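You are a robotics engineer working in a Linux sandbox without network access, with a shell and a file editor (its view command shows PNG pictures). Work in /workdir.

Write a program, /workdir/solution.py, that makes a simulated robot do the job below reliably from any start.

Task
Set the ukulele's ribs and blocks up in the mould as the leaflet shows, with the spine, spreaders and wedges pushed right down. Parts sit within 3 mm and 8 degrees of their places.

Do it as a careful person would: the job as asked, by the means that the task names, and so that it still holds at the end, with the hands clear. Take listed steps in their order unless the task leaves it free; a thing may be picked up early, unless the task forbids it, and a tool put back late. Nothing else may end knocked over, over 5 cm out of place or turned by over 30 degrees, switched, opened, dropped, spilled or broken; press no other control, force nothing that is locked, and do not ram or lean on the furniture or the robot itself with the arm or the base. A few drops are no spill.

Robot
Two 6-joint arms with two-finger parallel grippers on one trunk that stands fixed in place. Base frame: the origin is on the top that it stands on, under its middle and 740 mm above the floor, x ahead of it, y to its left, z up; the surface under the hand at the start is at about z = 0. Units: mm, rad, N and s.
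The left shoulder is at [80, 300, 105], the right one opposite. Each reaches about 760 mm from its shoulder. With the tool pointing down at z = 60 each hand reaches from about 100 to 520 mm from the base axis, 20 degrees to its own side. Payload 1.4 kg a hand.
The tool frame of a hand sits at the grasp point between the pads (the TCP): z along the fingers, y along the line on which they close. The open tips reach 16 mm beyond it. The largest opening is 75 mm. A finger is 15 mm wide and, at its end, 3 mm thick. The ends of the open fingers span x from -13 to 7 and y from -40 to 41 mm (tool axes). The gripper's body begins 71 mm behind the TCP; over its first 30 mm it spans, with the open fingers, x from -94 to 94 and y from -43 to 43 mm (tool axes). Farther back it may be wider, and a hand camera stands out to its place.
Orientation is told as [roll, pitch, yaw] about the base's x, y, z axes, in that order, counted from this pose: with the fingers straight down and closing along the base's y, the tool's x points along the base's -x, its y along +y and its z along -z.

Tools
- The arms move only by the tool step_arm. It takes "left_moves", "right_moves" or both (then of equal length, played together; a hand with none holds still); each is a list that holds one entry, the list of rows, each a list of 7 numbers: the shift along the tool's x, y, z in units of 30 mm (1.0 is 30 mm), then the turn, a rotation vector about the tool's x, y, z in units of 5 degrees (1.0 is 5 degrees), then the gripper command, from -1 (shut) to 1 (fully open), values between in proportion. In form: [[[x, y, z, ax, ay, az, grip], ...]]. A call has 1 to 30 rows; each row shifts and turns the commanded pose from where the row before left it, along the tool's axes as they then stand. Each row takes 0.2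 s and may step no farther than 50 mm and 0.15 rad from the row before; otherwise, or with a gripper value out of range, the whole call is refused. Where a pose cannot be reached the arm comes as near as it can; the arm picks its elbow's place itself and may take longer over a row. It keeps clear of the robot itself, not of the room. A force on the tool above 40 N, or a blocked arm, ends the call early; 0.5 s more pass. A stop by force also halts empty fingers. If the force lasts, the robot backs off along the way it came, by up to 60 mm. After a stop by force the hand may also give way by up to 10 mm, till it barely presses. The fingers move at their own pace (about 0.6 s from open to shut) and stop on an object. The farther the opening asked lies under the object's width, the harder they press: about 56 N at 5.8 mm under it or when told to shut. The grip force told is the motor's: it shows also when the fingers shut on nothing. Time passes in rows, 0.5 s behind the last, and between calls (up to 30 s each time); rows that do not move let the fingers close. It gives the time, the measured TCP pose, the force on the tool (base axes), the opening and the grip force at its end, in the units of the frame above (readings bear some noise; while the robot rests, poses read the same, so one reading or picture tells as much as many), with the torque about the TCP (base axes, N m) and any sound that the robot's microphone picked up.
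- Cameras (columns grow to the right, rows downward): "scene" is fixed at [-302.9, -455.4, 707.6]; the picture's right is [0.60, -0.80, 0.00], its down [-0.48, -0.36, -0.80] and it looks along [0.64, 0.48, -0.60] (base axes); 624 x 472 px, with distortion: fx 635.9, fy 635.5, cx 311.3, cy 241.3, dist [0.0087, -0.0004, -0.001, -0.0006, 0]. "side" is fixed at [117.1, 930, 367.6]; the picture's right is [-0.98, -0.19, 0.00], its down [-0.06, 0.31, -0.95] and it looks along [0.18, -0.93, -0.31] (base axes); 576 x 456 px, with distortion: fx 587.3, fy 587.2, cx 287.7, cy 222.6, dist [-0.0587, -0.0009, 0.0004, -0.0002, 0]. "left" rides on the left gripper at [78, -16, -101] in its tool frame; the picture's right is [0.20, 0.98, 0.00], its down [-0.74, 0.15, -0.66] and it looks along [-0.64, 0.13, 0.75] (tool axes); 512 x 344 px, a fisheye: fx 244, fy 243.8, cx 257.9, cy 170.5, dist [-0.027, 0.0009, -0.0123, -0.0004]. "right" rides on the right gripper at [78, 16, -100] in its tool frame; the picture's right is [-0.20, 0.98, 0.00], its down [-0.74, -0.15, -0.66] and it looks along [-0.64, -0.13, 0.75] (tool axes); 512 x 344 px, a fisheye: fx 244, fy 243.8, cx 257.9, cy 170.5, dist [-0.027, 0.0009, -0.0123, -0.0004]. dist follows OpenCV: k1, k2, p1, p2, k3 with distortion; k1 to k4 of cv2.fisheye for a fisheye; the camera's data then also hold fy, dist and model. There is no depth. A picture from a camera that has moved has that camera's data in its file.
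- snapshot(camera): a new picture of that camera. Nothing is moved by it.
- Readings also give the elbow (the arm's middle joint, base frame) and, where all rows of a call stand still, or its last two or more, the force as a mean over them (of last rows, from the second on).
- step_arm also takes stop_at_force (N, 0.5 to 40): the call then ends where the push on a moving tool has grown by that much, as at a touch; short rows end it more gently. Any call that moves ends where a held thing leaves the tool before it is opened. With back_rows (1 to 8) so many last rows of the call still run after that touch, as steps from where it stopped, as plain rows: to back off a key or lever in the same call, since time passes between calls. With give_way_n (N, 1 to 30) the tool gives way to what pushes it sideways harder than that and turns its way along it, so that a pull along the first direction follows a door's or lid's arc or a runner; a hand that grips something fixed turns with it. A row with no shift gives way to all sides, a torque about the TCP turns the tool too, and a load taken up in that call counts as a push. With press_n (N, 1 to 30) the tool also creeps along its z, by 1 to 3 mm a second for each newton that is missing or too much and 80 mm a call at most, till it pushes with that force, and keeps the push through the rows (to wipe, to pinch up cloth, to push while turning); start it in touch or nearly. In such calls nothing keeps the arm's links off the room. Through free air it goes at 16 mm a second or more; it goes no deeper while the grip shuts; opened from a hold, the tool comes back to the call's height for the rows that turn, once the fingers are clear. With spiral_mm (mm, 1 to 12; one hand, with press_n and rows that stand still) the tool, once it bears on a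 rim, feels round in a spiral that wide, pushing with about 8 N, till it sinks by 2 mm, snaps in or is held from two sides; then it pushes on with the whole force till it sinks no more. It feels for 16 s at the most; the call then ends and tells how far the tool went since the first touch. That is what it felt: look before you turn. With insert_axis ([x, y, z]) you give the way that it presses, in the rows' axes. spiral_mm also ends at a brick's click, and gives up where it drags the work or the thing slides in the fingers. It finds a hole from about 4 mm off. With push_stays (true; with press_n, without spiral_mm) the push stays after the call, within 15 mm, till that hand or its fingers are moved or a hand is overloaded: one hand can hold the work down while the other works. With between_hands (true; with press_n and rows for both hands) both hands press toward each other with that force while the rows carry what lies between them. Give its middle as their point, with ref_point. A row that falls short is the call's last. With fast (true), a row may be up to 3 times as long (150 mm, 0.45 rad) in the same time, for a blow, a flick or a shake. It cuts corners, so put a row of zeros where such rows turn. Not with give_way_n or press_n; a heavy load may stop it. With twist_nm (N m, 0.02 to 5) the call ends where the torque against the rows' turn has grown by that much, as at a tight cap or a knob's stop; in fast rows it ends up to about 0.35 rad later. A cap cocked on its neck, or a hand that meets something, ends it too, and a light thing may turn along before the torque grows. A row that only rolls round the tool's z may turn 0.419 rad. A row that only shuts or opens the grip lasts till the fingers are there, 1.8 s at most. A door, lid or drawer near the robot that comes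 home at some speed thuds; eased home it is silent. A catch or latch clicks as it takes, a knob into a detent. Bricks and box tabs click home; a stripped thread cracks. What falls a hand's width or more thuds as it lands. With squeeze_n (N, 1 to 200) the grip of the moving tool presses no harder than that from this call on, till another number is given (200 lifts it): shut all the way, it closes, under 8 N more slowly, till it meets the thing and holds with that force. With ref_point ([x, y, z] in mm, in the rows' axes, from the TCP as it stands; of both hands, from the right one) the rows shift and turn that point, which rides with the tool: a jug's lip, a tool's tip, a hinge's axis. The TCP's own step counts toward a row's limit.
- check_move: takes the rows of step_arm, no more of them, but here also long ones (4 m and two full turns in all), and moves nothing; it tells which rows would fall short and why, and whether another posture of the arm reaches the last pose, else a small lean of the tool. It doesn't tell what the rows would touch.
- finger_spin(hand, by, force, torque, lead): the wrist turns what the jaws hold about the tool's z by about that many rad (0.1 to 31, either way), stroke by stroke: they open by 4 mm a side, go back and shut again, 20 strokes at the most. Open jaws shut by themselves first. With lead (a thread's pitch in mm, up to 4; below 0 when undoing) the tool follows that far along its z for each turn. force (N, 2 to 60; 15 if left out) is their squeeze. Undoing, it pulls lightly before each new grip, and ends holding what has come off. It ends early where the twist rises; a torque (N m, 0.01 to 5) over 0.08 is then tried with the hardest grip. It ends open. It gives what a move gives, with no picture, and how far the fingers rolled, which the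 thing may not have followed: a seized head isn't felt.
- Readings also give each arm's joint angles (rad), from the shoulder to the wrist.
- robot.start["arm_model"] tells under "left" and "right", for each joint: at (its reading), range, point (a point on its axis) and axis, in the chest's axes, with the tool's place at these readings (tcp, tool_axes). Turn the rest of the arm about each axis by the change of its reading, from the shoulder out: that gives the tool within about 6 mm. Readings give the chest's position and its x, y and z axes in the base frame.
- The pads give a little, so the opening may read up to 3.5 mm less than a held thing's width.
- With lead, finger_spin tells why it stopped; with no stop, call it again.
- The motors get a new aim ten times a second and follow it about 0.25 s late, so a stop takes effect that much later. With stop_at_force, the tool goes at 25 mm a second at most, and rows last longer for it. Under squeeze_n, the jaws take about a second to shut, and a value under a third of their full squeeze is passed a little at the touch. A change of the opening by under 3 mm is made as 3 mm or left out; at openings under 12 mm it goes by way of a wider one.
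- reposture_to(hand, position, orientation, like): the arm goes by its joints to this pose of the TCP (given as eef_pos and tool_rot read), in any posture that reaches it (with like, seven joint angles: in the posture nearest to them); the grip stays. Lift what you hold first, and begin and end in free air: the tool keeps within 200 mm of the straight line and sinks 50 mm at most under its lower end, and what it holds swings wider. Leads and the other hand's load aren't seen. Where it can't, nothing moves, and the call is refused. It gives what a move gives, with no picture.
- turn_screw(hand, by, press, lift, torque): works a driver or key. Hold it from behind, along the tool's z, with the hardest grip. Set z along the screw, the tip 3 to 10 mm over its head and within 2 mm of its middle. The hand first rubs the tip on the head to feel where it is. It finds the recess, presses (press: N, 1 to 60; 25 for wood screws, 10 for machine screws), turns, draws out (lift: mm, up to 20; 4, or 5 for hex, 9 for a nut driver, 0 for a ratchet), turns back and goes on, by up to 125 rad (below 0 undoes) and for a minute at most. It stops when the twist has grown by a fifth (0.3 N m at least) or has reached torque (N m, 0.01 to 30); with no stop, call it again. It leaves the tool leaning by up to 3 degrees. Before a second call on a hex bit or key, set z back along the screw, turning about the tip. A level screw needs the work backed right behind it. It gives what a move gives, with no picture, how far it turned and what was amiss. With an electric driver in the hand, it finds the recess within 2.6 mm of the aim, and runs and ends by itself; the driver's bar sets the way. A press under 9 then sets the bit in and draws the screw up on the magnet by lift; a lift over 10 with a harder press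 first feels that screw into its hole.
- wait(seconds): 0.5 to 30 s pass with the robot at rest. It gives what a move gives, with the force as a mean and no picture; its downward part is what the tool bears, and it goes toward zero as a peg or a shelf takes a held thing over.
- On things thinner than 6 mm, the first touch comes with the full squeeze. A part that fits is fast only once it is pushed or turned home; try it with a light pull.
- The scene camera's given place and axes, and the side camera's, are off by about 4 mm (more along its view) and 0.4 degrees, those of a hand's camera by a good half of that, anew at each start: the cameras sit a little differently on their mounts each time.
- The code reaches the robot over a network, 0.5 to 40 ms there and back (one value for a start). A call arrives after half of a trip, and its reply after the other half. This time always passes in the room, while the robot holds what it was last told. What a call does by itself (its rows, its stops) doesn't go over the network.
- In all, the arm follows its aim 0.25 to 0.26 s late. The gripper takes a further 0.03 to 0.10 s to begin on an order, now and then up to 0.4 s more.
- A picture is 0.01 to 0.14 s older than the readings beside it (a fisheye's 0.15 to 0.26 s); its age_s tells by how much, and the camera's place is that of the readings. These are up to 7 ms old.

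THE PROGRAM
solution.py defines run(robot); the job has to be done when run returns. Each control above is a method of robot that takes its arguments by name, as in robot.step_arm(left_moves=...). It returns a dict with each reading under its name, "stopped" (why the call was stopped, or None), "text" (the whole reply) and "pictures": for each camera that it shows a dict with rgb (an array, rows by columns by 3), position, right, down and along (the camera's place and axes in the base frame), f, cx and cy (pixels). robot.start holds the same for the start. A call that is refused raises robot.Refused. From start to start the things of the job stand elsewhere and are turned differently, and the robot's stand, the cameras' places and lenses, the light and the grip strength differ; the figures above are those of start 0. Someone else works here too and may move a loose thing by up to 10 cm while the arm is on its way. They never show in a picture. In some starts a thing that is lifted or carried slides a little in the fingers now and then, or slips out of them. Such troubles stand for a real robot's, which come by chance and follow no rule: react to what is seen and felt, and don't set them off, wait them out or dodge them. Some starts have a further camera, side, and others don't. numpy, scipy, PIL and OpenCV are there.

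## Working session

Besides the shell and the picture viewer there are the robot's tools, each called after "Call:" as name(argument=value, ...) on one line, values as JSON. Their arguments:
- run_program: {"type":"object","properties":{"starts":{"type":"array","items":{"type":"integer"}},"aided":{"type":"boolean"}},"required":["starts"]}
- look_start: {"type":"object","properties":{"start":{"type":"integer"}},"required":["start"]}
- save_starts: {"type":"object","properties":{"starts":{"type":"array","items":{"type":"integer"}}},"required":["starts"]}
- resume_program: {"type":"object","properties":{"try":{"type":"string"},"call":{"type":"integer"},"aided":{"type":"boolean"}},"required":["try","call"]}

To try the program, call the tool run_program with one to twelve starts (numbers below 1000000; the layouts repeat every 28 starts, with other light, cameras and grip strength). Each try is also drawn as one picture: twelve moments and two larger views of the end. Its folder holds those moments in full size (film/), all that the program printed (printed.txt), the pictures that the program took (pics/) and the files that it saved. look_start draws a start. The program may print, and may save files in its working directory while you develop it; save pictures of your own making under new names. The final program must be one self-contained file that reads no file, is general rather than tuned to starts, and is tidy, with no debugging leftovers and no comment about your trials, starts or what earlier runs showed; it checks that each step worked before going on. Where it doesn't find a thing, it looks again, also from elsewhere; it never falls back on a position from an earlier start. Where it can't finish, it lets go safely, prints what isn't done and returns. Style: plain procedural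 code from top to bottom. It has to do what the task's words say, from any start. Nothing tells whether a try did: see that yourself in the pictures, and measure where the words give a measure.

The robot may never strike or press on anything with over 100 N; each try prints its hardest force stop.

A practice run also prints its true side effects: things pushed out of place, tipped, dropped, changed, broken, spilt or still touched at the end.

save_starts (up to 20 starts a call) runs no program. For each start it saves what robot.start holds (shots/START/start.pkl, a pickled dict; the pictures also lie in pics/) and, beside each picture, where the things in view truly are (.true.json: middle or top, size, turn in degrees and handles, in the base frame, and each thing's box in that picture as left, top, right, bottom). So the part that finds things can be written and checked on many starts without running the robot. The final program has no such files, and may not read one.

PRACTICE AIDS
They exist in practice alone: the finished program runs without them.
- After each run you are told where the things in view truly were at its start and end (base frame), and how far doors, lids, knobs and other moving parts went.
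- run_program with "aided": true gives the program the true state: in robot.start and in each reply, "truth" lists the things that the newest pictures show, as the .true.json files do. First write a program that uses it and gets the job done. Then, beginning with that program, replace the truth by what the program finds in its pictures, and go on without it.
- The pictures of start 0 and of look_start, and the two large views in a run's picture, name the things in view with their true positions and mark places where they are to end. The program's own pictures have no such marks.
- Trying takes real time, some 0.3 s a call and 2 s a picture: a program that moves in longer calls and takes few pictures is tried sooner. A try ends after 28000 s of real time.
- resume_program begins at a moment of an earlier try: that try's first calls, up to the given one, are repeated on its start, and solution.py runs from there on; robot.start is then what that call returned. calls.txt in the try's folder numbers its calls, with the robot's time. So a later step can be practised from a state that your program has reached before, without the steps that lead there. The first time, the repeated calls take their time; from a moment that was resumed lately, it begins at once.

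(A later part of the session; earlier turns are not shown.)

```bash
cd /workdir; wc -l src/*.py; cat src/00_head.py src/80_seating.py src/90_job.py
```

```text
   20 src/00_head.py
   60 src/10_geometry.py
  243 src/20_shapes.py
  268 src/30_vision.py
  178 src/40_arm.py
  264 src/50_motion.py
  232 src/60_looking.py
  186 src/65_finding.py
  185 src/70_planning.py
  138 src/75_handling.py
  129 src/80_seating.py
   69 src/90_job.py
 1972 total
"""Set a ukulele's ribs, blocks, spine, spreaders and wedges up in their mould.

All places are in the mould's frame, in mm: the origin lies on the table under the mould's
middle, x points to its red dot and z up. Poses are 4 x 4 matrices.
"""
import contextlib
import functools
import itertools
import re
from types import SimpleNamespace

import cv2
import numpy as np
from scipy.interpolate import CubicSpline
from scipy.spatial import ConvexHull, cKDTree
from scipy.spatial.transform import Rotation


class Setback(Exception):
    """A step did not work; the text says how."""
# ---------------------------------------------------------------------------------------------
# Seating a part
#
# The fits are closer than the arm can aim. So a part meets a narrow opening leaning and a little
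# aside, dips its lowest corner in, is pushed sideways against the walls, and is then set upright.
# ---------------------------------------------------------------------------------------------

RIB_TOP = MOULD_FLOOR + RIB_HEIGHT
SPINE_TOP = GROOVE_FLOOR + SPINE[Z]
PLACE_TOLERANCE = np.array([2.9, 2.9, 2.3, 0.1, 0.1, 0.1])
PRESS = 12.0


def new_gate(rim, corner, aside=(0, 0), lean=(0, 0), pushes=(), tolerance=1.0, feeler=None):
    """A rim that the part's corner has to pass: how far aside and with what roll and pitch it
    comes, the forces (each with its point) that it is then pushed with, and one that keeps it
    against a wall on the way down."""
    return SimpleNamespace(rise=rim - corner[Z], corner=np.array(corner), aside=np.array(aside),
                           lean=np.radians(lean), pushes=pushes, tolerance=tolerance,
                           feeler=feeler)


def gates(job, part):
    """The rims that the part meets on its way down, from the top."""
    x, y, z = middle = part.goal[:3, 3]
    length, thickness, _ = np.ptp(part.shape.points, axis=0)
    if part.kind == "rib":
        side = np.sign(y)
        tail, waist = (-length / 2, 30 * side, z), (0, 30 * side, MOULD_TOP)
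        if len(assembly(job)) == 1:
            return [new_gate(MOULD_TOP, tail, (1.5, -3 * side), (0, -2), [((-2, 0), waist)])]
        return [new_gate(RIB_TOP, tail, (1.5, 3.5 * side), (0, -2), tolerance=1.5),
                new_gate(MOULD_TOP, tail, (1.5, 0.3 * side), (0, -2), [((-2, -side), waist)])]
    if part.kind == "block":
        out = np.sign(x)
        corner = (x - out * thickness / 2, -length / 2, z)
        return [new_gate(RIB_TOP, corner, (-5 * out, 2), (3, -6 * out), tolerance=2.5),
                new_gate(MOULD_FLOOR, corner, (-0.5 * out, 2.5), (3, -6 * out),
                         [((-2.5 * out, -2.5), corner)], 1.3, (1.2 * out, 0, -1.5))]
    if part.kind == "spine":
        edge = -thickness / 2
        return [new_gate(MOULD_FLOOR, (x - length / 2, edge, z), (2.5, 2.5), (7, -0.5),
                         [((0, -2), (-40, edge, z)), ((-3, -3), (0, edge, z))], 1.2)]
    if part.kind == "spreader":
        corner = (x - thickness / 2, 0, z + SPREADER_NOTCH[1])
        return [new_gate(RIB_TOP, middle, tolerance=1.5),
                new_gate(SPINE_TOP, middle, tolerance=0.8),
                new_gate(SPINE_TOP, corner, (1.8, 0), (0, -7), [((-2, 0), corner)])]
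    corner = (x, -thickness / 2, z)
    return [new_gate(GROOVE_FLOOR + BLOCK_HEIGHT, middle, (-4 * np.sign(x), 0), tolerance=2.5),
            new_gate(SPINE_TOP, corner, (0, 2), (6, 0), tolerance=1.3),
            new_gate(MOULD_FLOOR, corner, (0, 2.2), (11, 0), [((0, -3), corner)], 1.5)]


def leaning(goal, gate, aside, rise):
    turn = spin(X, gate.lean[0]) @ spin(Y, gate.lean[1])
    return shift(*aside, rise) @ shift(*gate.corner) @ turn @ shift(*-gate.corner) @ goal


def pass_gate(job, arm, goal, gate, aside):
    """Try once to take the held part past a rim; say whether it went."""
    def corner_rise():
        watch(job, arm, touching=True)
        return displacement(arm.held.pose, goal, gate.corner)[Z]

    low = max(gate.rise - 6, 0.0)
    above, below = (leaning(goal, gate, aside, rise) for rise in (gate.rise + 3.5, low))
    steer(job, arm, above, gate.corner + [*aside, gate.rise], gate.tolerance)
    if gate.feeler:
        push(job, arm, above, below, gate.feeler, gate.corner)
    else:
        bring_to(job, arm, below)
    rise = corner_rise()
    if gate.pushes:
        if rise > gate.rise - 0.5:
            push(job, arm, below, below, (0, 0, -2), gate.corner)
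            rise = corner_rise()
        eased, dipped = (leaning(goal, gate, (0, 0), z) for z in (max(rise - 1, low), low))
        for force, point in gate.pushes:
            push(job, arm, eased, eased, (*force, -0.7), point)
        push(job, arm, eased, dipped, (*force, -1.5), point)
        push(job, arm, dipped, shift(z=low) @ goal, (*np.multiply(force, 0.7), -3), point)
        rise = corner_rise()
    off = displacement(arm.held.pose, goal, goal[:3, 3])
    return rise < gate.rise - 2 and (not gate.pushes
                                     or (np.abs(off[:2]).max() < 3.5 and off[Z] < low + 3))


def in_place(pose, goal):
    return (np.abs(displacement(pose, goal, goal[:3, 3])) < PLACE_TOLERANCE).all()


def seat(job, arm, goal):
    """Take the held part down past each rim, and press it home."""
    part, middle = arm.held, goal[:3, 3]
    for gate in gates(job, part):
        for attempt in range(6):
            aside = gate.aside + job.chance.uniform(-1, 1, 2) * min(0.4 * attempt, 1.5)
            if pass_gate(job, arm, goal, gate, aside):
                break
            rise = displacement(part.pose, goal, gate.corner)[Z]
            back_off(job, arm, max(gate.rise + 7 - rise, 4))
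        else:
            raise Setback("it does not go into its place")
    push(job, arm, shift(z=part.pose[Z, 3] - middle[Z]) @ goal, goal, (0, 0, -3), middle)
    outward = 5 * np.sign(middle[Y])
    for press in (PRESS, 2 * PRESS):
        push(job, arm, goal, goal, (0, outward, -press / (1 + abs(outward) / 2)), middle)
        push(job, arm, goal, goal, (0, 0, -1), middle)
        watch(job, arm, touching=True)
        if in_place(part.pose, goal):
            return
    if not in_place(shift(z=-4) @ part.pose, goal):
        raise Setback("it does not go right down")


def check_seated(job, arm, part, goal, found):
    """Confirm, from other places if need be, that the part stayed where it was set."""
    views = []
    while not (found.quality > 0.35 and in_place(found.pose, goal)):
        if len(views) == 2:
            part.pose = found.pose
            if found.quality < 0.3:
                lose(part)
            raise Setback("it did not stay in its place")
        views.append(look_at(job, arm, apply(goal, part.shape.points[::10]), earlier=views))
        found = max((fit(views, part.shape, pose, JUST_LET_GO, blockers=blockers(job, part))
                     for pose in (goal, part.pose)), key=lambda result: result.quality)
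    part.pose, part.seated = upright(found.pose, goal[Z, 3]), True
# ---------------------------------------------------------------------------------------------
# The job
# ---------------------------------------------------------------------------------------------

ATTEMPTS = 7


def recover(job, plan):
    """Get the hand clear after a setback, and put back what it still holds."""
    arm, part = plan.arm, plan.arm.held
    if part is not None:
        part.pose = where_is(arm) @ arm.in_hand
        if arm.opening < 0.4:
            arm.held = None
            lose(part)
    if arm.held is not None:
        back_off(job, arm, max(rise_to_clear(job, part, part.pose) - STANDOFF / 2, 10))
        if part.kind != "wedge":
            put_down(job, arm, resting_place(job, arm))
    elif where_is(arm)[Z, 3] < ABOVE_PARTS + FINGERTIP:
        back_off(job, arm, 30)


def install(job, part):
    """Bring one part to its place, by way of the table if need be."""
    plan = None
    for _ in range(ATTEMPTS):
        try:
            if plan is None or plan.arm.held is None:
                if part.pose is None:
                    find_again(job, part)
                plan = plan_move(job, part)
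                take(job, part, plan)
            if plan.target[Z, 3] < GROOVE_FLOOR / 2:
                put_down(job, plan.arm, plan.target)
                continue
            carry_over(job, plan.arm, plan.target)
            seat(job, plan.arm, plan.target)
            check_seated(job, plan.arm, part, plan.target, let_go(job, plan.arm))
            return
        except Setback as setback:
            print(f"Trouble with the {part.name}: {setback}.")
            if plan is not None:
                with contextlib.suppress(Setback):
                    recover(job, plan)
    raise Setback(f"the {part.name} could not be set in its place")


def withdraw(job):
    """Set down whatever is still held, and park both hands."""
    for arm in sorted(job.arms, key=lambda arm: arm.parked):
        with contextlib.suppress(Setback):
            if arm.held is not None:
                put_down(job, arm, resting_place(job, arm))
            park(job, arm)


def run(robot):
    job = new_job(robot)
    try:
        set_out(job)
        find_missing(job, survey(job, 5))
        for part in job.parts:
            install(job, part)
    except Setback as setback:
        print(f"Stopping: {setback}.")
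    withdraw(job)
    undone = [part.name for part in job.parts if not part.seated]
    print("Not done: " + ", ".join(undone) if undone else "All parts are in their places.")
```

```bash
cd /workdir; cat src/10_geometry.py src/20_shapes.py src/30_vision.py
```

```text
# ---------------------------------------------------------------------------------------------
# Geometry
# ---------------------------------------------------------------------------------------------

X, Y, Z = range(3)
inverse = np.linalg.inv
norm = np.linalg.norm


def unit(vectors):
    return vectors / (norm(vectors, axis=-1, keepdims=True) + 1e-12)


def frame(rotation, place):
    pose = np.zeros(np.broadcast_shapes(np.shape(rotation)[:-2], np.shape(place)[:-1]) + (4, 4))
    pose[..., :3, :3] = rotation
    pose[..., :3, 3] = place
    pose[..., 3, 3] = 1
    return pose


def shift(x=0.0, y=0.0, z=0.0):
    return frame(np.eye(3), np.stack(np.broadcast_arrays(x, y, z), -1))


def spin(axis, angle):
    """A turn about a coordinate axis."""
    pose = frame(np.eye(3), np.zeros(np.shape(angle) + (3,)))
    i, j = (axis + 1) % 3, (axis + 2) % 3
    pose[..., i, i] = pose[..., j, j] = np.cos(angle)
    pose[..., j, i] = np.sin(angle)
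    pose[..., i, j] = -np.sin(angle)
    return pose


def twist(step):
    """The pose for six numbers: a shift and a rotation vector."""
    step = np.array(step, float)
    return frame(Rotation.from_rotvec(step[..., 3:]).as_matrix(), step[..., :3])


def untwist(pose):
    turn = Rotation.from_matrix(pose[..., :3, :3]).as_rotvec()
    return np.concatenate([pose[..., :3, 3], turn], -1)


def apply(pose, points):
    return points @ np.swapaxes(pose[..., :3, :3], -1, -2) + pose[..., None, :3, 3]


def between(start, end, spacing):
    """Poses on the straight way from start (left out) to end, about spacing mm apart."""
    step = untwist(inverse(start) @ end)
    count = int(max(norm(step[:3]), 200 * norm(step[3:])) / spacing) + 1
    return start @ twist(np.outer(np.arange(1, count + 1) / count, step))


def upright(pose, z):
    """The nearest pose that stands upright at this height."""
    return shift(*pose[:2, 3], z) @ spin(Z, np.arctan2(pose[Y, X], pose[X, X]))
# ---------------------------------------------------------------------------------------------
# Shapes: each has points on its edges, flat faces that hide things, and points on its skin
# ---------------------------------------------------------------------------------------------

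MOULD_TOP, MOULD_FLOOR, GROOVE_FLOOR = 50.0, 14.4, 9.6
MOULD_HALF = (145.0, 107.6)
MOULD_CORNER = 20.3
BEARINGS = [0, 8, 16, 24, 32, 42, 54, 66, 78, 90, 102, 114, 126, 138, 150, 160, 170, 180]
CAVITY = [118.7, 119.35, 119.3, 116.25, 109.25, 93.55, 69.45, 57.65, 56.1, 60.4, 71.25, 85.8,
          99.6, 112.0, 119.65, 121.05, 120.3, 118.85]
GROOVE = [(115.0, 96.9, 19.4), (96.9, 85.5, 7.5), (85.5, -86.5, 9.4), (-86.5, -98.7, 7.5),
          (-98.7, -115.3, 15.4)]
RIB_PLAY, RIB_THICKNESS, RIB_HEIGHT, RIB_MIDDLE = 0.4, 2.6, 54.8, 50.0
SPINE = (170.6, 18.0, 39.6)
SPINE_NOTCHES, SPINE_MIDDLE = (-59.0, 23.0, 69.0), -0.5
SPINE_NOTCH_WIDTH, SPINE_NOTCH_FLOOR = 17.8, 21.6
SPREADER_THICKNESS, SPREADER_HEIGHT = 16.0, 46.3
SPREADER_NOTCH = (20.0, 17.5)
SPREADER_BEVEL = (2.0, 4.0)
BLOCK_HEIGHT = 71.4
WEDGE = (12.0, 14.0, 87.0)
WEDGE_POINT = (8.0, 25.0)
HOLDER = (32.0, 32.0, 35.2)
HOLDER_FLOOR = 3.5
LEAFLET = (420.0, 297.0, 0.52)

# A finger's sections along the tool's z: z, the far and near x, and the thickness.
FINGER = [(15.7, -4.9, 9.3, 0.8), (-14.7, -27.4, 9.3, 6.2), (-42.0, -44.6, 9.3, 17.4),
          (-71.0, -76.0, 16.0, 25.0)]
FINGERTIP = 16.0
WIDEST = 75.0


def level(points, z):
    return np.column_stack([points, np.full(len(points), z)])


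def ring(points):
    return np.vstack([points, points[:1]])


def rectangle(length, width):
    return np.array([[1, 1], [-1, 1], [-1, -1], [1, -1]]) * [length / 2, width / 2]


def circle(x, y, z, radius):
    turn = np.linspace(0, 2 * np.pi, 17)
    return level(np.column_stack([x + radius * np.cos(turn), y + radius * np.sin(turn)]), z)


def along(line, spacing=2.5):
    """Evenly spread points on a polyline, with its direction at each."""
    line = np.asarray(line, float)
    steps = np.diff(line, axis=0)
    reach = np.concatenate([[0], np.cumsum(norm(steps, axis=1))])
    count = max(1, round(reach[-1] / spacing))
    marks = (np.arange(count) + 0.5) * reach[-1] / count
    piece = np.searchsorted(reach, marks) - 1
    tangents = unit(steps[piece])
    return line[piece] + tangents * (marks - reach[piece])[:, None], tangents


def sides(corners):
    return list(zip(corners, np.roll(corners, -1, 0)))


def band(line, other):
    """The four-cornered faces between two polylines."""
    return np.stack([line[:-1], line[1:], other[1:], other[:-1]], 1)


def wall(line, low, high):
    return band(level(line, low), level(line, high))


def box_faces(low, high):
    low, high = np.array(low, float), np.array(high, float)
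    plan = rectangle(*(high - low)[:2]) + (high + low)[:2] / 2
    return np.vstack([wall(ring(plan), low[Z], high[Z]),
                      [level(plan, low[Z]), level(plan, high[Z])]])


def skin_points(faces, spacing=3.0):
    points = []
    for a, b, c, d in faces:
        u = np.linspace(0, 1, int(max(norm(b - a), norm(c - d)) / spacing) + 2)[:, None, None]
        v = np.linspace(0, 1, int(max(norm(d - a), norm(c - b)) / spacing) + 2)[:, None]
        points.append(((a + u * (b - a)) * (1 - v) + (d + u * (c - d)) * v).reshape(-1, 3))
    points = np.vstack(points)
    return points[np.unique(np.round(points / (spacing / 2)), axis=0, return_index=True)[1]]


def new_shape(lines, faces, top=None, spacing=2.5, skin_spacing=3.0):
    """top is the polyline by which the shape is searched for from above."""
    points, tangents = (np.vstack(half) for half in zip(*(along(l, spacing) for l in lines)))
    faces = np.vstack(faces)
    skin = skin_points(faces, skin_spacing)
    return SimpleNamespace(points=points, tangents=tangents, faces=faces, top=top, skin=skin,
                           tree=cKDTree(skin), red_side=np.zeros((len(points), 2, 3)))


def joined(things):
    """The edges and faces of several things as one shape."""
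    turns = [thing.pose[:3, :3].T for thing in things]
    return SimpleNamespace(
        points=np.vstack([apply(thing.pose, thing.shape.points) for thing in things]),
        faces=np.vstack([apply(thing.pose, thing.shape.faces) for thing in things]),
        tangents=np.vstack([thing.shape.tangents @ turn for thing, turn in zip(things, turns)]),
        red_side=np.vstack([thing.shape.red_side @ turn for thing, turn in zip(things, turns)]))


def half_outline(inset=0.0, count=73):
    """The left half of the cavity's outline, from the neck end to the tail end."""
    bearing = np.linspace(0, np.pi, count)
    radius = CubicSpline(np.radians(BEARINGS), CAVITY, bc_type="clamped")(bearing)
    line = radius[:, None] * np.column_stack([np.cos(bearing), np.sin(bearing)])
    return line - inset * outward(line)


def outward(line):
    return unit(np.gradient(line, axis=0)) @ [[0, -1], [1, 0]]


def mould_shape():
    half = half_outline()
    cavity = np.vstack([half, half[-2::-1] * [1, -1]])
    angles = np.arange(4)[:, None] * np.pi / 2 + np.linspace(0, np.pi / 2, 6)
    centres = rectangle(*(2 * (np.array(MOULD_HALF) - MOULD_CORNER)))[:, None]
    outside = centres + MOULD_CORNER * np.stack([np.cos(angles), np.sin(angles)], -1)
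    outside = ring(outside.reshape(-1, 2))
    groove = np.array([(x, width) for *ends, width in GROOVE for x in ends])
    groove = np.vstack([groove, groove[::-1] * [1, -1]])
    rim = cavity[::2]
    border = rim / np.abs(rim / np.subtract(MOULD_HALF, 2)).max(1, keepdims=True)
    lines = [level(cavity, MOULD_TOP), level(cavity, MOULD_FLOOR), level(outside, MOULD_TOP),
             level(outside, 0), circle(132.3, 0, MOULD_TOP, 5.5),
             *sides(level(groove, MOULD_FLOOR)),
             *(circle(*screw, MOULD_TOP, 2.7) for screw in rectangle(254.4, 180))]
    faces = [wall(rim * 1.003, MOULD_FLOOR, MOULD_TOP), wall(outside, 0, MOULD_TOP),
             band(level(rim * 1.01, MOULD_TOP), level(border, MOULD_TOP))]
    shape = new_shape(lines, faces, [level(cavity, MOULD_TOP), level(outside, MOULD_TOP)], 3.0)
    floor = skin_points(band(level(half, MOULD_FLOOR), level(half * [1, -1], MOULD_FLOOR)))
    shape.skin = np.vstack([shape.skin, floor])
    return shape


def rib_line(side, inset):
    line = half_outline(RIB_PLAY + inset)
    line[[0, -1], Y] = RIB_PLAY
    return (line - [0, RIB_MIDDLE]) * [1, side]


def rib_shape(side):
    """A rib's edges also know on which side of them its red wood lies."""
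    outer, middle, inner = (rib_line(side, inset * RIB_THICKNESS) for inset in (0, 0.5, 1))
    lines, inward = [], []
    for line, into in ((outer, -side), (inner, side)):
        for z, up in ((0, 1), (RIB_HEIGHT, -1)):
            lines.append(level(line, z))
            across = into * np.cross(along(lines[-1])[1], [0, 0, 1])
            inward.append(np.stack([across, np.broadcast_to([0, 0, up], across.shape)], 1))
        for end, beside in ((0, 1), (-1, -2)):
            lines.append([[*line[end], 0], [*line[end], RIB_HEIGHT]])
            ways = unit(level([middle[end] - line[end], line[beside] - line[end]], 0))
            inward.append(np.tile(ways, (len(along(lines[-1])[0]), 1, 1)))
    shape = new_shape(lines, [wall(middle[::2], 0, RIB_HEIGHT)], [level(middle, RIB_HEIGHT)])
    shape.red_side = np.vstack(inward)
    return shape


def slab_shape(profile, thickness, boxes, marks=()):
    """A profile in x and z with a thickness in y; boxes (x from, to, z from, to) fill it."""
    front, back = (np.insert(np.array(profile, float), Y, y, 1)
                   for y in (-thickness / 2, thickness / 2))
    lines = sides(front) + sides(back) + list(zip(front, back))
    faces = [box_faces((a, -thickness / 2, c), (b, thickness / 2, d)) for a, b, c, d in boxes]
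    top = [[np.array(a), np.array(b)] for a, b in lines if a[Z] == b[Z] == front[:, Z].max()]
    return new_shape([*lines, *marks], faces, [*top, *marks], 2.0)


def block_shape(width, thickness, height):
    half = width / 2
    profile = [(-half, 0), (half, 0), (half, height), (-half, height)]
    return slab_shape(profile, thickness, [(-half, half, 0, height)])


def spine_shape():
    half, height, floor = SPINE[X] / 2, SPINE[Z], SPINE_NOTCH_FLOOR
    cuts = [x + way * SPINE_NOTCH_WIDTH / 2 for x in SPINE_NOTCHES for way in (-1, 1)]
    profile = [(half, height), (half, 0), (-half, 0), (-half, height)]
    for a, b in zip(cuts[::2], cuts[1::2]):
        profile += [(a, height), (a, floor), (b, floor), (b, height)]
    teeth = np.reshape([-half, *cuts, half], (-1, 2))
    boxes = [(-half, half, 0, floor)] + [(a, b, floor, height) for a, b in teeth]
    return slab_shape(profile, SPINE[Y], boxes, [circle(46.0, 0, height, 5.0)])


def spreader_shape(length):
    half, height = length / 2, SPREADER_HEIGHT
    notch, depth = SPREADER_NOTCH[0] / 2, SPREADER_NOTCH[1]
    foot = half - SPREADER_BEVEL[0]
    right = [(half, height), (half, SPREADER_BEVEL[1]), (foot, 0), (notch, 0), (notch, depth)]
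    boxes = [(-foot, -notch, 0, depth), (notch, foot, 0, depth), (-half, half, depth, height)]
    return slab_shape(right + [(-x, z) for x, z in right[::-1]], SPREADER_THICKNESS, boxes)


def wedge_shape():
    half, point, taper = WEDGE[X] / 2, WEDGE_POINT[0] / 2, WEDGE_POINT[1]
    right = [(point, 0), (half, taper), (half, WEDGE[Z])]
    boxes = [(-point, point, 0, taper), (-half, half, taper, WEDGE[Z])]
    return slab_shape(right + [(-x, z) for x, z in right[::-1]], WEDGE[Y], boxes)


def leaflet_shape():
    """The sheet leans back from its foot, which lies on the y axis."""
    width, height, lean = LEAFLET
    foot = np.array([[0, -width / 2, 5.6], [0, width / 2, 5.6]])
    head = foot + height * np.array([np.sin(lean), 0, np.cos(lean)])
    sheet = band(foot, head)
    props = [band(np.array([a, b]), np.array([b * [1, 1, 0], b])) for a, b in zip(foot, head)]
    return new_shape(sides(sheet[0]), [sheet, *props], [foot], 6.0, 6.0)


def fingers_shape(opening):
    """The outline of the open fingers as their own camera sees it."""
    lines = []
    for side in (1, -1):
        backs = [(near, side * (opening / 2 + thick), z) for z, _, near, thick in FINGER[:3]]
        pads = [(far, side * opening / 2, z) for z, far, _, _ in FINGER[:3]]
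        lines += [backs, pads, [pads[0], backs[0]]]
    return new_shape(lines, [box_faces((-94, -43, -101), (0, 43, -71))], spacing=1.5)


def gripper_pieces(opening):
    """The corners of the convex pieces of a hand: fingers, body and camera."""
    pieces = []
    for side in (1, -1):
        sections = [[(x, side * (opening / 2 + y), z) for x in (far - min(thick, 5), near)
                     for y in (0, max(thick, 3))] for z, far, near, thick in FINGER]
        pieces += [np.array(a + b) for a, b in zip(sections, sections[1:])]
    for low, high in (((-98, -58, -200), (15, 58, -68)), ((15, -45, -150), (102, 45, -74))):
        pieces.append(np.array(list(itertools.product(*zip(low, high))), float))
    return pieces
# ---------------------------------------------------------------------------------------------
# Vision: shapes are fitted to the edges in the pictures
# ---------------------------------------------------------------------------------------------

# Brightness, two colour differences, and a redness that pale wood and the mat lack.
CHANNELS = np.array([[0.33, 0.34, 0.33], [1.0, -1.0, 0.0], [0.0, 0.7, -0.7],
                     [1.0, -1.64, 0.68]], np.float32)
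FISHEYE_RADIUS = 250
NARROWING = (4.0, 3.0, 2.0, 1.5, 1.0, 0.8)
DIRECTIONS = 12


def camera_pose(picture):
    axes = np.column_stack([picture["right"], picture["down"], picture["along"]])
    return frame(Rotation.from_matrix(axes).as_matrix(), picture["position"])


def new_view(picture, pose):
    height, width = picture["rgb"].shape[:2]
    usable = np.zeros((height, width), np.uint8)
    usable[3:-3, 3:-3] = 1
    lens = {key: picture[key] for key in ("f", "fy", "cx", "cy", "dist", "model")}
    if lens["model"] == "fisheye":
        rows, columns = np.indices(usable.shape)
        usable[np.hypot(columns - lens["cx"], rows - lens["cy"]) > FISHEYE_RADIUS] = 0
    colours = np.ascontiguousarray(picture["rgb"].astype(np.float32) @ CHANNELS.T)
    return SimpleNamespace(colours=colours, usable=usable, lens=lens, pose=pose, robot=[])


def to_pixels(lens, points):
    """Where points, given in the camera's frame, lie in its picture."""
    x, y, z = np.moveaxis(points, -1, 0)
    k = lens["dist"]
    if lens["model"] == "fisheye":
        radius = np.hypot(x, y) + 1e-9
        angle = np.arctan2(radius, z)
        square = np.minimum(angle ** 2, 1.7)
        scale = angle * np.polyval([*k[::-1], 1], square) / radius
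        u, v = x * scale, y * scale
    else:
        x, y = x / np.maximum(z, 1), y / np.maximum(z, 1)
        square = np.minimum(x * x + y * y, 1.0)
        scale = np.polyval([k[4], k[1], k[0], 1], square)
        u = x * scale + 2 * k[2] * x * y + k[3] * (square + 2 * x * x)
        v = y * scale + 2 * k[3] * x * y + k[2] * (square + 2 * y * y)
    return np.stack([lens["f"] * u + lens["cx"], lens["fy"] * v + lens["cy"]], -1)


def project(view, points):
    return to_pixels(view.lens, (points - view.pose[:3, 3]) @ view.pose[:3, :3])


def at_pixels(image, pixels):
    """The image's values at the pixels; pixels outside it take those of its border."""
    column = np.clip(np.round(pixels[..., 0]), 0, image.shape[1] - 1).astype(int)
    row = np.clip(np.round(pixels[..., 1]), 0, image.shape[0] - 1).astype(int)
    return image[row, column]


def mask_gripper(view, mount, opening):
    """Mark what the hand hides from its own camera."""
    covered = np.zeros_like(view.usable)
    for corners in gripper_pieces(opening)[:-2]:
        points = np.linspace(corners[:, None], corners, 5).reshape(-1, 3)
        pixels = to_pixels(view.lens, apply(inverse(mount), points))
        cv2.fillConvexPoly(covered, cv2.convexHull(np.round(pixels).astype(np.int32)), 1)
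    rail = np.linspace([7.5, -58, -62], [7.5, 58, -62], 12)
    pixels = np.round(to_pixels(view.lens, apply(inverse(mount), rail))).astype(np.int32)
    cv2.fillPoly(covered, [np.vstack([pixels, pixels[[-1, 0]] + [0, 300]]).astype(np.int32)], 1)
    view.usable[cv2.dilate(covered, np.ones((7, 7), np.uint8)) > 0] = 0


def hidden(points, eye, faces):
    """Which points lie behind one of the faces, or far behind one and just beside it."""
    corners, rays = (faces - eye).astype(np.float32), (points - eye).astype(np.float32)
    normals = unit(np.cross(corners[:, 2] - corners[:, 0], corners[:, 3] - corners[:, 1]))
    distance = (normals * corners[:, 0]).sum(1)
    facing = np.sign(distance)[:, None]
    depth = rays @ (normals * facing).T - np.abs(distance)
    behind, margin, rays = depth > 0.3, np.float32(-0.011) * (depth > 7), unit(rays)
    for k in range(4):
        behind &= rays @ (unit(np.cross(corners[:, k], corners[:, k - 3])) * facing).T >= margin
    middles = unit(unit(corners).mean(1))
    behind &= rays @ middles.T > (unit(corners) * middles[:, None]).sum(-1).min(1) - 0.002
    return behind.any(1)


def visible_edges(view, shape, pose, blockers):
    """The indices of the shape's edge points that the view can show."""
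    points, eye = apply(pose, shape.points), view.pose[:3, 3]
    facing = np.einsum("ijk,ik->ij", shape.red_side @ pose[:3, :3].T, points - eye)
    index = np.flatnonzero((at_pixels(view.usable, project(view, points)) > 0)
                           & (facing[:, 0] * facing[:, 1] <= 0))
    faces = np.vstack([apply(pose, shape.faces), *blockers, *view.robot])
    return index[~hidden(points[index], eye, faces)]


def match_edges(view, shape, pose, index, sigma):
    """For edge points: their pixels, normals, the offset and weight of the edge found there,
    and how many pixels each stands for (at most one)."""
    points = apply(pose, shape.points[index])
    pixels = project(view, points)
    tangents = project(view, points + shape.tangents[index] @ pose[:3, :3].T) - pixels
    share = np.minimum(1, norm(tangents, axis=1))
    tangents = unit(tangents)
    normals = tangents[:, ::-1] * [1, -1]
    reach = max(3, 2.5 * sigma) + 1
    offsets = np.arange(-reach, reach + 0.1, 0.5)
    spots = pixels[:, None] + offsets[:, None] * normals[:, None]
    left, middle, right = (
        cv2.remap(view.colours, (spots + aside * tangents[:, None]).astype(np.float32), None,
                  cv2.INTER_CUBIC, borderMode=cv2.BORDER_REPLICATE) for aside in (-1.2, 0, 1.2))
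    profile = (left + middle + right) / 3
    slope, lengthwise = profile[:, 2:] - profile[:, :-2], (right - left)[:, 2:-2] / 2.4
    inward = project(view, points + shape.red_side[index].sum(1) @ pose[:3, :3].T) - pixels
    red = shape.red_side[index].any((1, 2))[:, None]
    reddening = np.maximum(0, 2 * slope[..., 3] * np.sign((inward * normals).sum(1))[:, None])
    slope = np.where(red, reddening, norm(slope[..., :3], axis=-1))
    lengthwise = np.where(red, 2 * lengthwise[..., 3], norm(lengthwise[..., :3], axis=-1))
    before, peak, after = slope[:, :-2], slope[:, 1:-1], slope[:, 2:]
    places = offsets[2:-2] + 0.25 * (before - after) / np.minimum(before - 2 * peak + after, -1e-6)
    faint = 0.04 * (np.abs(profile[:, 2:-2, 0]) + 25)
    weights = peak ** 2 / (peak ** 2 + faint ** 2 + 12 * lengthwise ** 2)
    weights *= np.exp(-0.5 * np.minimum((places / sigma) ** 2, 50))
    weights *= (peak >= before) & (peak > after)
    best = (np.arange(len(index)), weights.argmax(1))
    return pixels, normals, np.where(weights[best] > 0, places[best], 0), weights[best], share


def fit(views, shape, expected, spread, pivot=None, blockers=(), sigmas=NARROWING, first=None):
    """Fit a shape's pose to the views.

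    It may differ from the expected pose by about spread (three shifts and three turns, or the
    root of their covariance) along the axes of pivot. The result has the pose, its covariance,
    the number of edge points in view, and as its quality the share of them that lie on an edge.
    """
    pivot = expected if pivot is None else pivot
    spread = np.diag(spread) if np.ndim(spread) == 1 else spread
    pose, local = expected if first is None else first, inverse(pivot) @ expected
    scaled = np.linalg.pinv(spread) @ untwist(inverse(pivot) @ pose @ inverse(local))
    for round_, sigma in enumerate(sigmas):
        if round_ % 3 == 0:
            shown = [visible_edges(view, shape, pose, blockers) for view in views]
        normal, gradient, found, count = np.eye(6), -scaled, 0.0, 0.0
        for view, index in zip(views, shown):
            if len(index) == 0:
                continue
            pixels, normals, offsets, weights, share = match_edges(view, shape, pose, index, sigma)
            points = apply(pose, shape.points[index])
            moved = project(view, points + 0.1 * pivot[:3, :3].T[:, None]) - pixels
            by_shift = (moved * normals).sum(-1).T / 0.1
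            levers = apply(inverse(pivot), points)
            slope = np.hstack([by_shift, np.cross(levers, by_shift)]) @ spread
            trust = weights * share / (1 + sigma ** 2)
            normal += slope.T @ (slope * trust[:, None])
            gradient += slope.T @ (trust * offsets)
            found, count = found + weights @ share, count + share.sum()
        scaled = scaled + np.linalg.solve(normal, gradient)
        pose = pivot @ twist(spread @ scaled) @ local
    return SimpleNamespace(pose=pose, quality=found / (count + 5), count=count,
                           covariance=spread @ inverse(normal) @ spread.T, surprise=norm(scaled))


def edge_maps(colours, usable, blur):
    """For each of the directions, how much of an edge runs that way at each pixel."""
    smooth = cv2.GaussianBlur(colours[..., :3], (0, 0), 0.8)
    gain = 100 / 8 / (smooth[..., 0] + 25)
    dx, dy = (cv2.Sobel(smooth, -1, *order) for order in ((1, 0), (0, 1)))
    xx, xy, yy = ((a * b).sum(-1) * gain ** 2 for a, b in ((dx, dx), (dx, dy), (dy, dy)))
    strength = (xx + yy) / (xx + yy + 12) * usable
    xx, xy, yy = (value / (xx + yy + 1e-3) for value in (xx, xy, yy))
    maps = []
    for angle in np.arange(DIRECTIONS) * np.pi / DIRECTIONS:
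        sine, cosine = float(np.sin(angle)), float(np.cos(angle))
        across = np.square(sine ** 2 * xx - 2 * sine * cosine * xy + cosine ** 2 * yy)
        response = cv2.dilate(across * across * across * strength, np.ones((3, 3), np.uint8))
        maps.append(cv2.GaussianBlur(response, (0, 0), blur))
    return np.array(maps)


def direction_bins(tangents):
    angle = np.arctan2(tangents[..., 1], tangents[..., 0])
    return np.round(angle / np.pi * DIRECTIONS).astype(int) % DIRECTIONS


def likeliest_poses(view, shape, expected, spread, pivot, blockers=(), count=3):
    """Out of many poses within the spread, the few that put most of the shape on edges."""
    maps = np.moveaxis(edge_maps(view.colours, view.usable, 2.0), 0, -1)
    index = visible_edges(view, shape, expected, blockers)
    index = index[::len(index) // 150 + 1]
    spread = np.diag(spread) if np.ndim(spread) == 1 else spread
    points = apply(inverse(pivot) @ expected, shape.points[index])
    ahead = apply(expected, shape.points[index] + shape.tangents[index])
    bins = direction_bins(project(view, ahead) - project(view, apply(pivot, points)))
    chance, kept = np.random.default_rng(0), np.zeros((1, 6))
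    for width in (1.3, 0.5, 0.25, 0.12):
        draws = np.resize(kept, (2500, 6)) + width * chance.normal(size=(2500, 6))
        poses = inverse(view.pose) @ pivot @ twist(draws @ spread.T)
        responses = at_pixels(maps, to_pixels(view.lens, apply(poses, points)))
        scores = responses[:, np.arange(len(bins)), bins].sum(1) - 0.1 * (draws ** 2).sum(1)
        kept = draws[np.argsort(-scores)[:40]]
    return pivot @ twist(kept[:count * 5:5] @ spread.T) @ inverse(pivot) @ expected


def fit_widely(view, shape, expected, spread, pivot, blockers=(), good=0.6):
    """Fit a shape; where it does not lock on at once, search the whole spread first."""
    best = fit([view], shape, expected, spread, pivot, blockers)
    if best.quality < good and best.count > 10:
        for first in likeliest_poses(view, shape, expected, spread, pivot, blockers):
            found = fit([view], shape, expected, spread, pivot, blockers, (5, 4, *NARROWING), first)
            best = max(best, found, key=lambda result: result.quality)
    return best


def uncovered(view, faces):
    """The view's usable pixels, without those that show one of the faces."""
    usable = view.usable.copy()
    corners = np.linspace(faces, np.roll(faces, -1, 1), 6, False, axis=2).reshape(len(faces), -1, 3)
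    ahead = (unit(corners - view.pose[:3, 3]) @ view.pose[:3, Z]).min(1) > -0.1
    for outline in np.round(project(view, corners[ahead])).astype(np.int32):
        cv2.fillPoly(usable, [outline], 0)
    return cv2.erode(usable, np.ones((5, 5), np.uint8))


def plan_edges(views, z, area, known=()):
    """Edge maps, 3 mm a cell, of the plane at height z as the views show it beside the known."""
    low, high = area
    xs, ys = (np.arange(a, b, 1.5) for a, b in zip(low, low + (high - low) // 3 * 3 - 0.1))
    grid = np.stack(np.broadcast_arrays(xs, ys[:, None], z), -1).astype(np.float32)
    total, seen = 0, 0
    for view in views:
        pixels = project(view, grid).astype(np.float32)
        usable = uncovered(view, np.vstack(known)) if len(known) else view.usable
        usable = at_pixels(usable, pixels)
        steep = np.clip(3 * unit(view.pose[:3, 3] - grid[::2, ::2])[..., Z] - 1, 0, 1)
        weight = (usable[::2, ::2] * steep).astype(np.float32)
        colours = cv2.remap(view.colours, pixels, None, cv2.INTER_LINEAR)
        total, seen = total + weight * edge_maps(colours, usable, 1.2)[:, ::2, ::2], seen + weight
    return (total + 0.1) / (seen + 1)


def search_plan(layers, low, count):
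    """The likeliest poses on the table of a shape; a layer has edge maps and their outline."""
    samples = []
    for maps, outline in layers:
        size = sum(norm(np.diff(line, axis=0), axis=1).sum() for line in outline)
        pieces = [along(line, min(size / 50, norm(np.ptp(line, axis=0)) / 4)) for line in outline]
        samples.append((maps, *(np.vstack(half) for half in zip(*pieces))))
    radius = max(norm(points[:, :2], axis=1).max() for _, points, _ in samples)
    margin = int(radius / 3) + 2
    samples = [(np.pad(maps, ((0, 0), (margin, margin), (margin, margin))), *rest)
               for maps, *rest in samples]
    height, width = layers[0][0].shape[1:]
    best, best_yaw = np.zeros((2, height, width), np.float32)
    for yaw in np.arange(0, 2 * np.pi, min(0.13, 4 / radius)):
        turn, score = spin(Z, yaw), np.zeros_like(best)
        for maps, points, tangents in samples:
            cells = np.round(apply(turn, points) / 3).astype(int) + margin
            for (column, row, _), k in zip(cells, direction_bins(apply(turn, tangents))):
                score += maps[k, row:row + height, column:column + width]
        best_yaw[score > best] = yaw
        best = np.maximum(best, score)
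    poses = []
    for _ in range(count):
        row, column = np.unravel_index(best.argmax(), best.shape)
        poses.append(shift(*(low + 3 * np.array([column, row]))) @ spin(Z, best_yaw[row, column]))
        cv2.circle(best, (int(column), int(row)), 4, 0, -1)
    return poses
```

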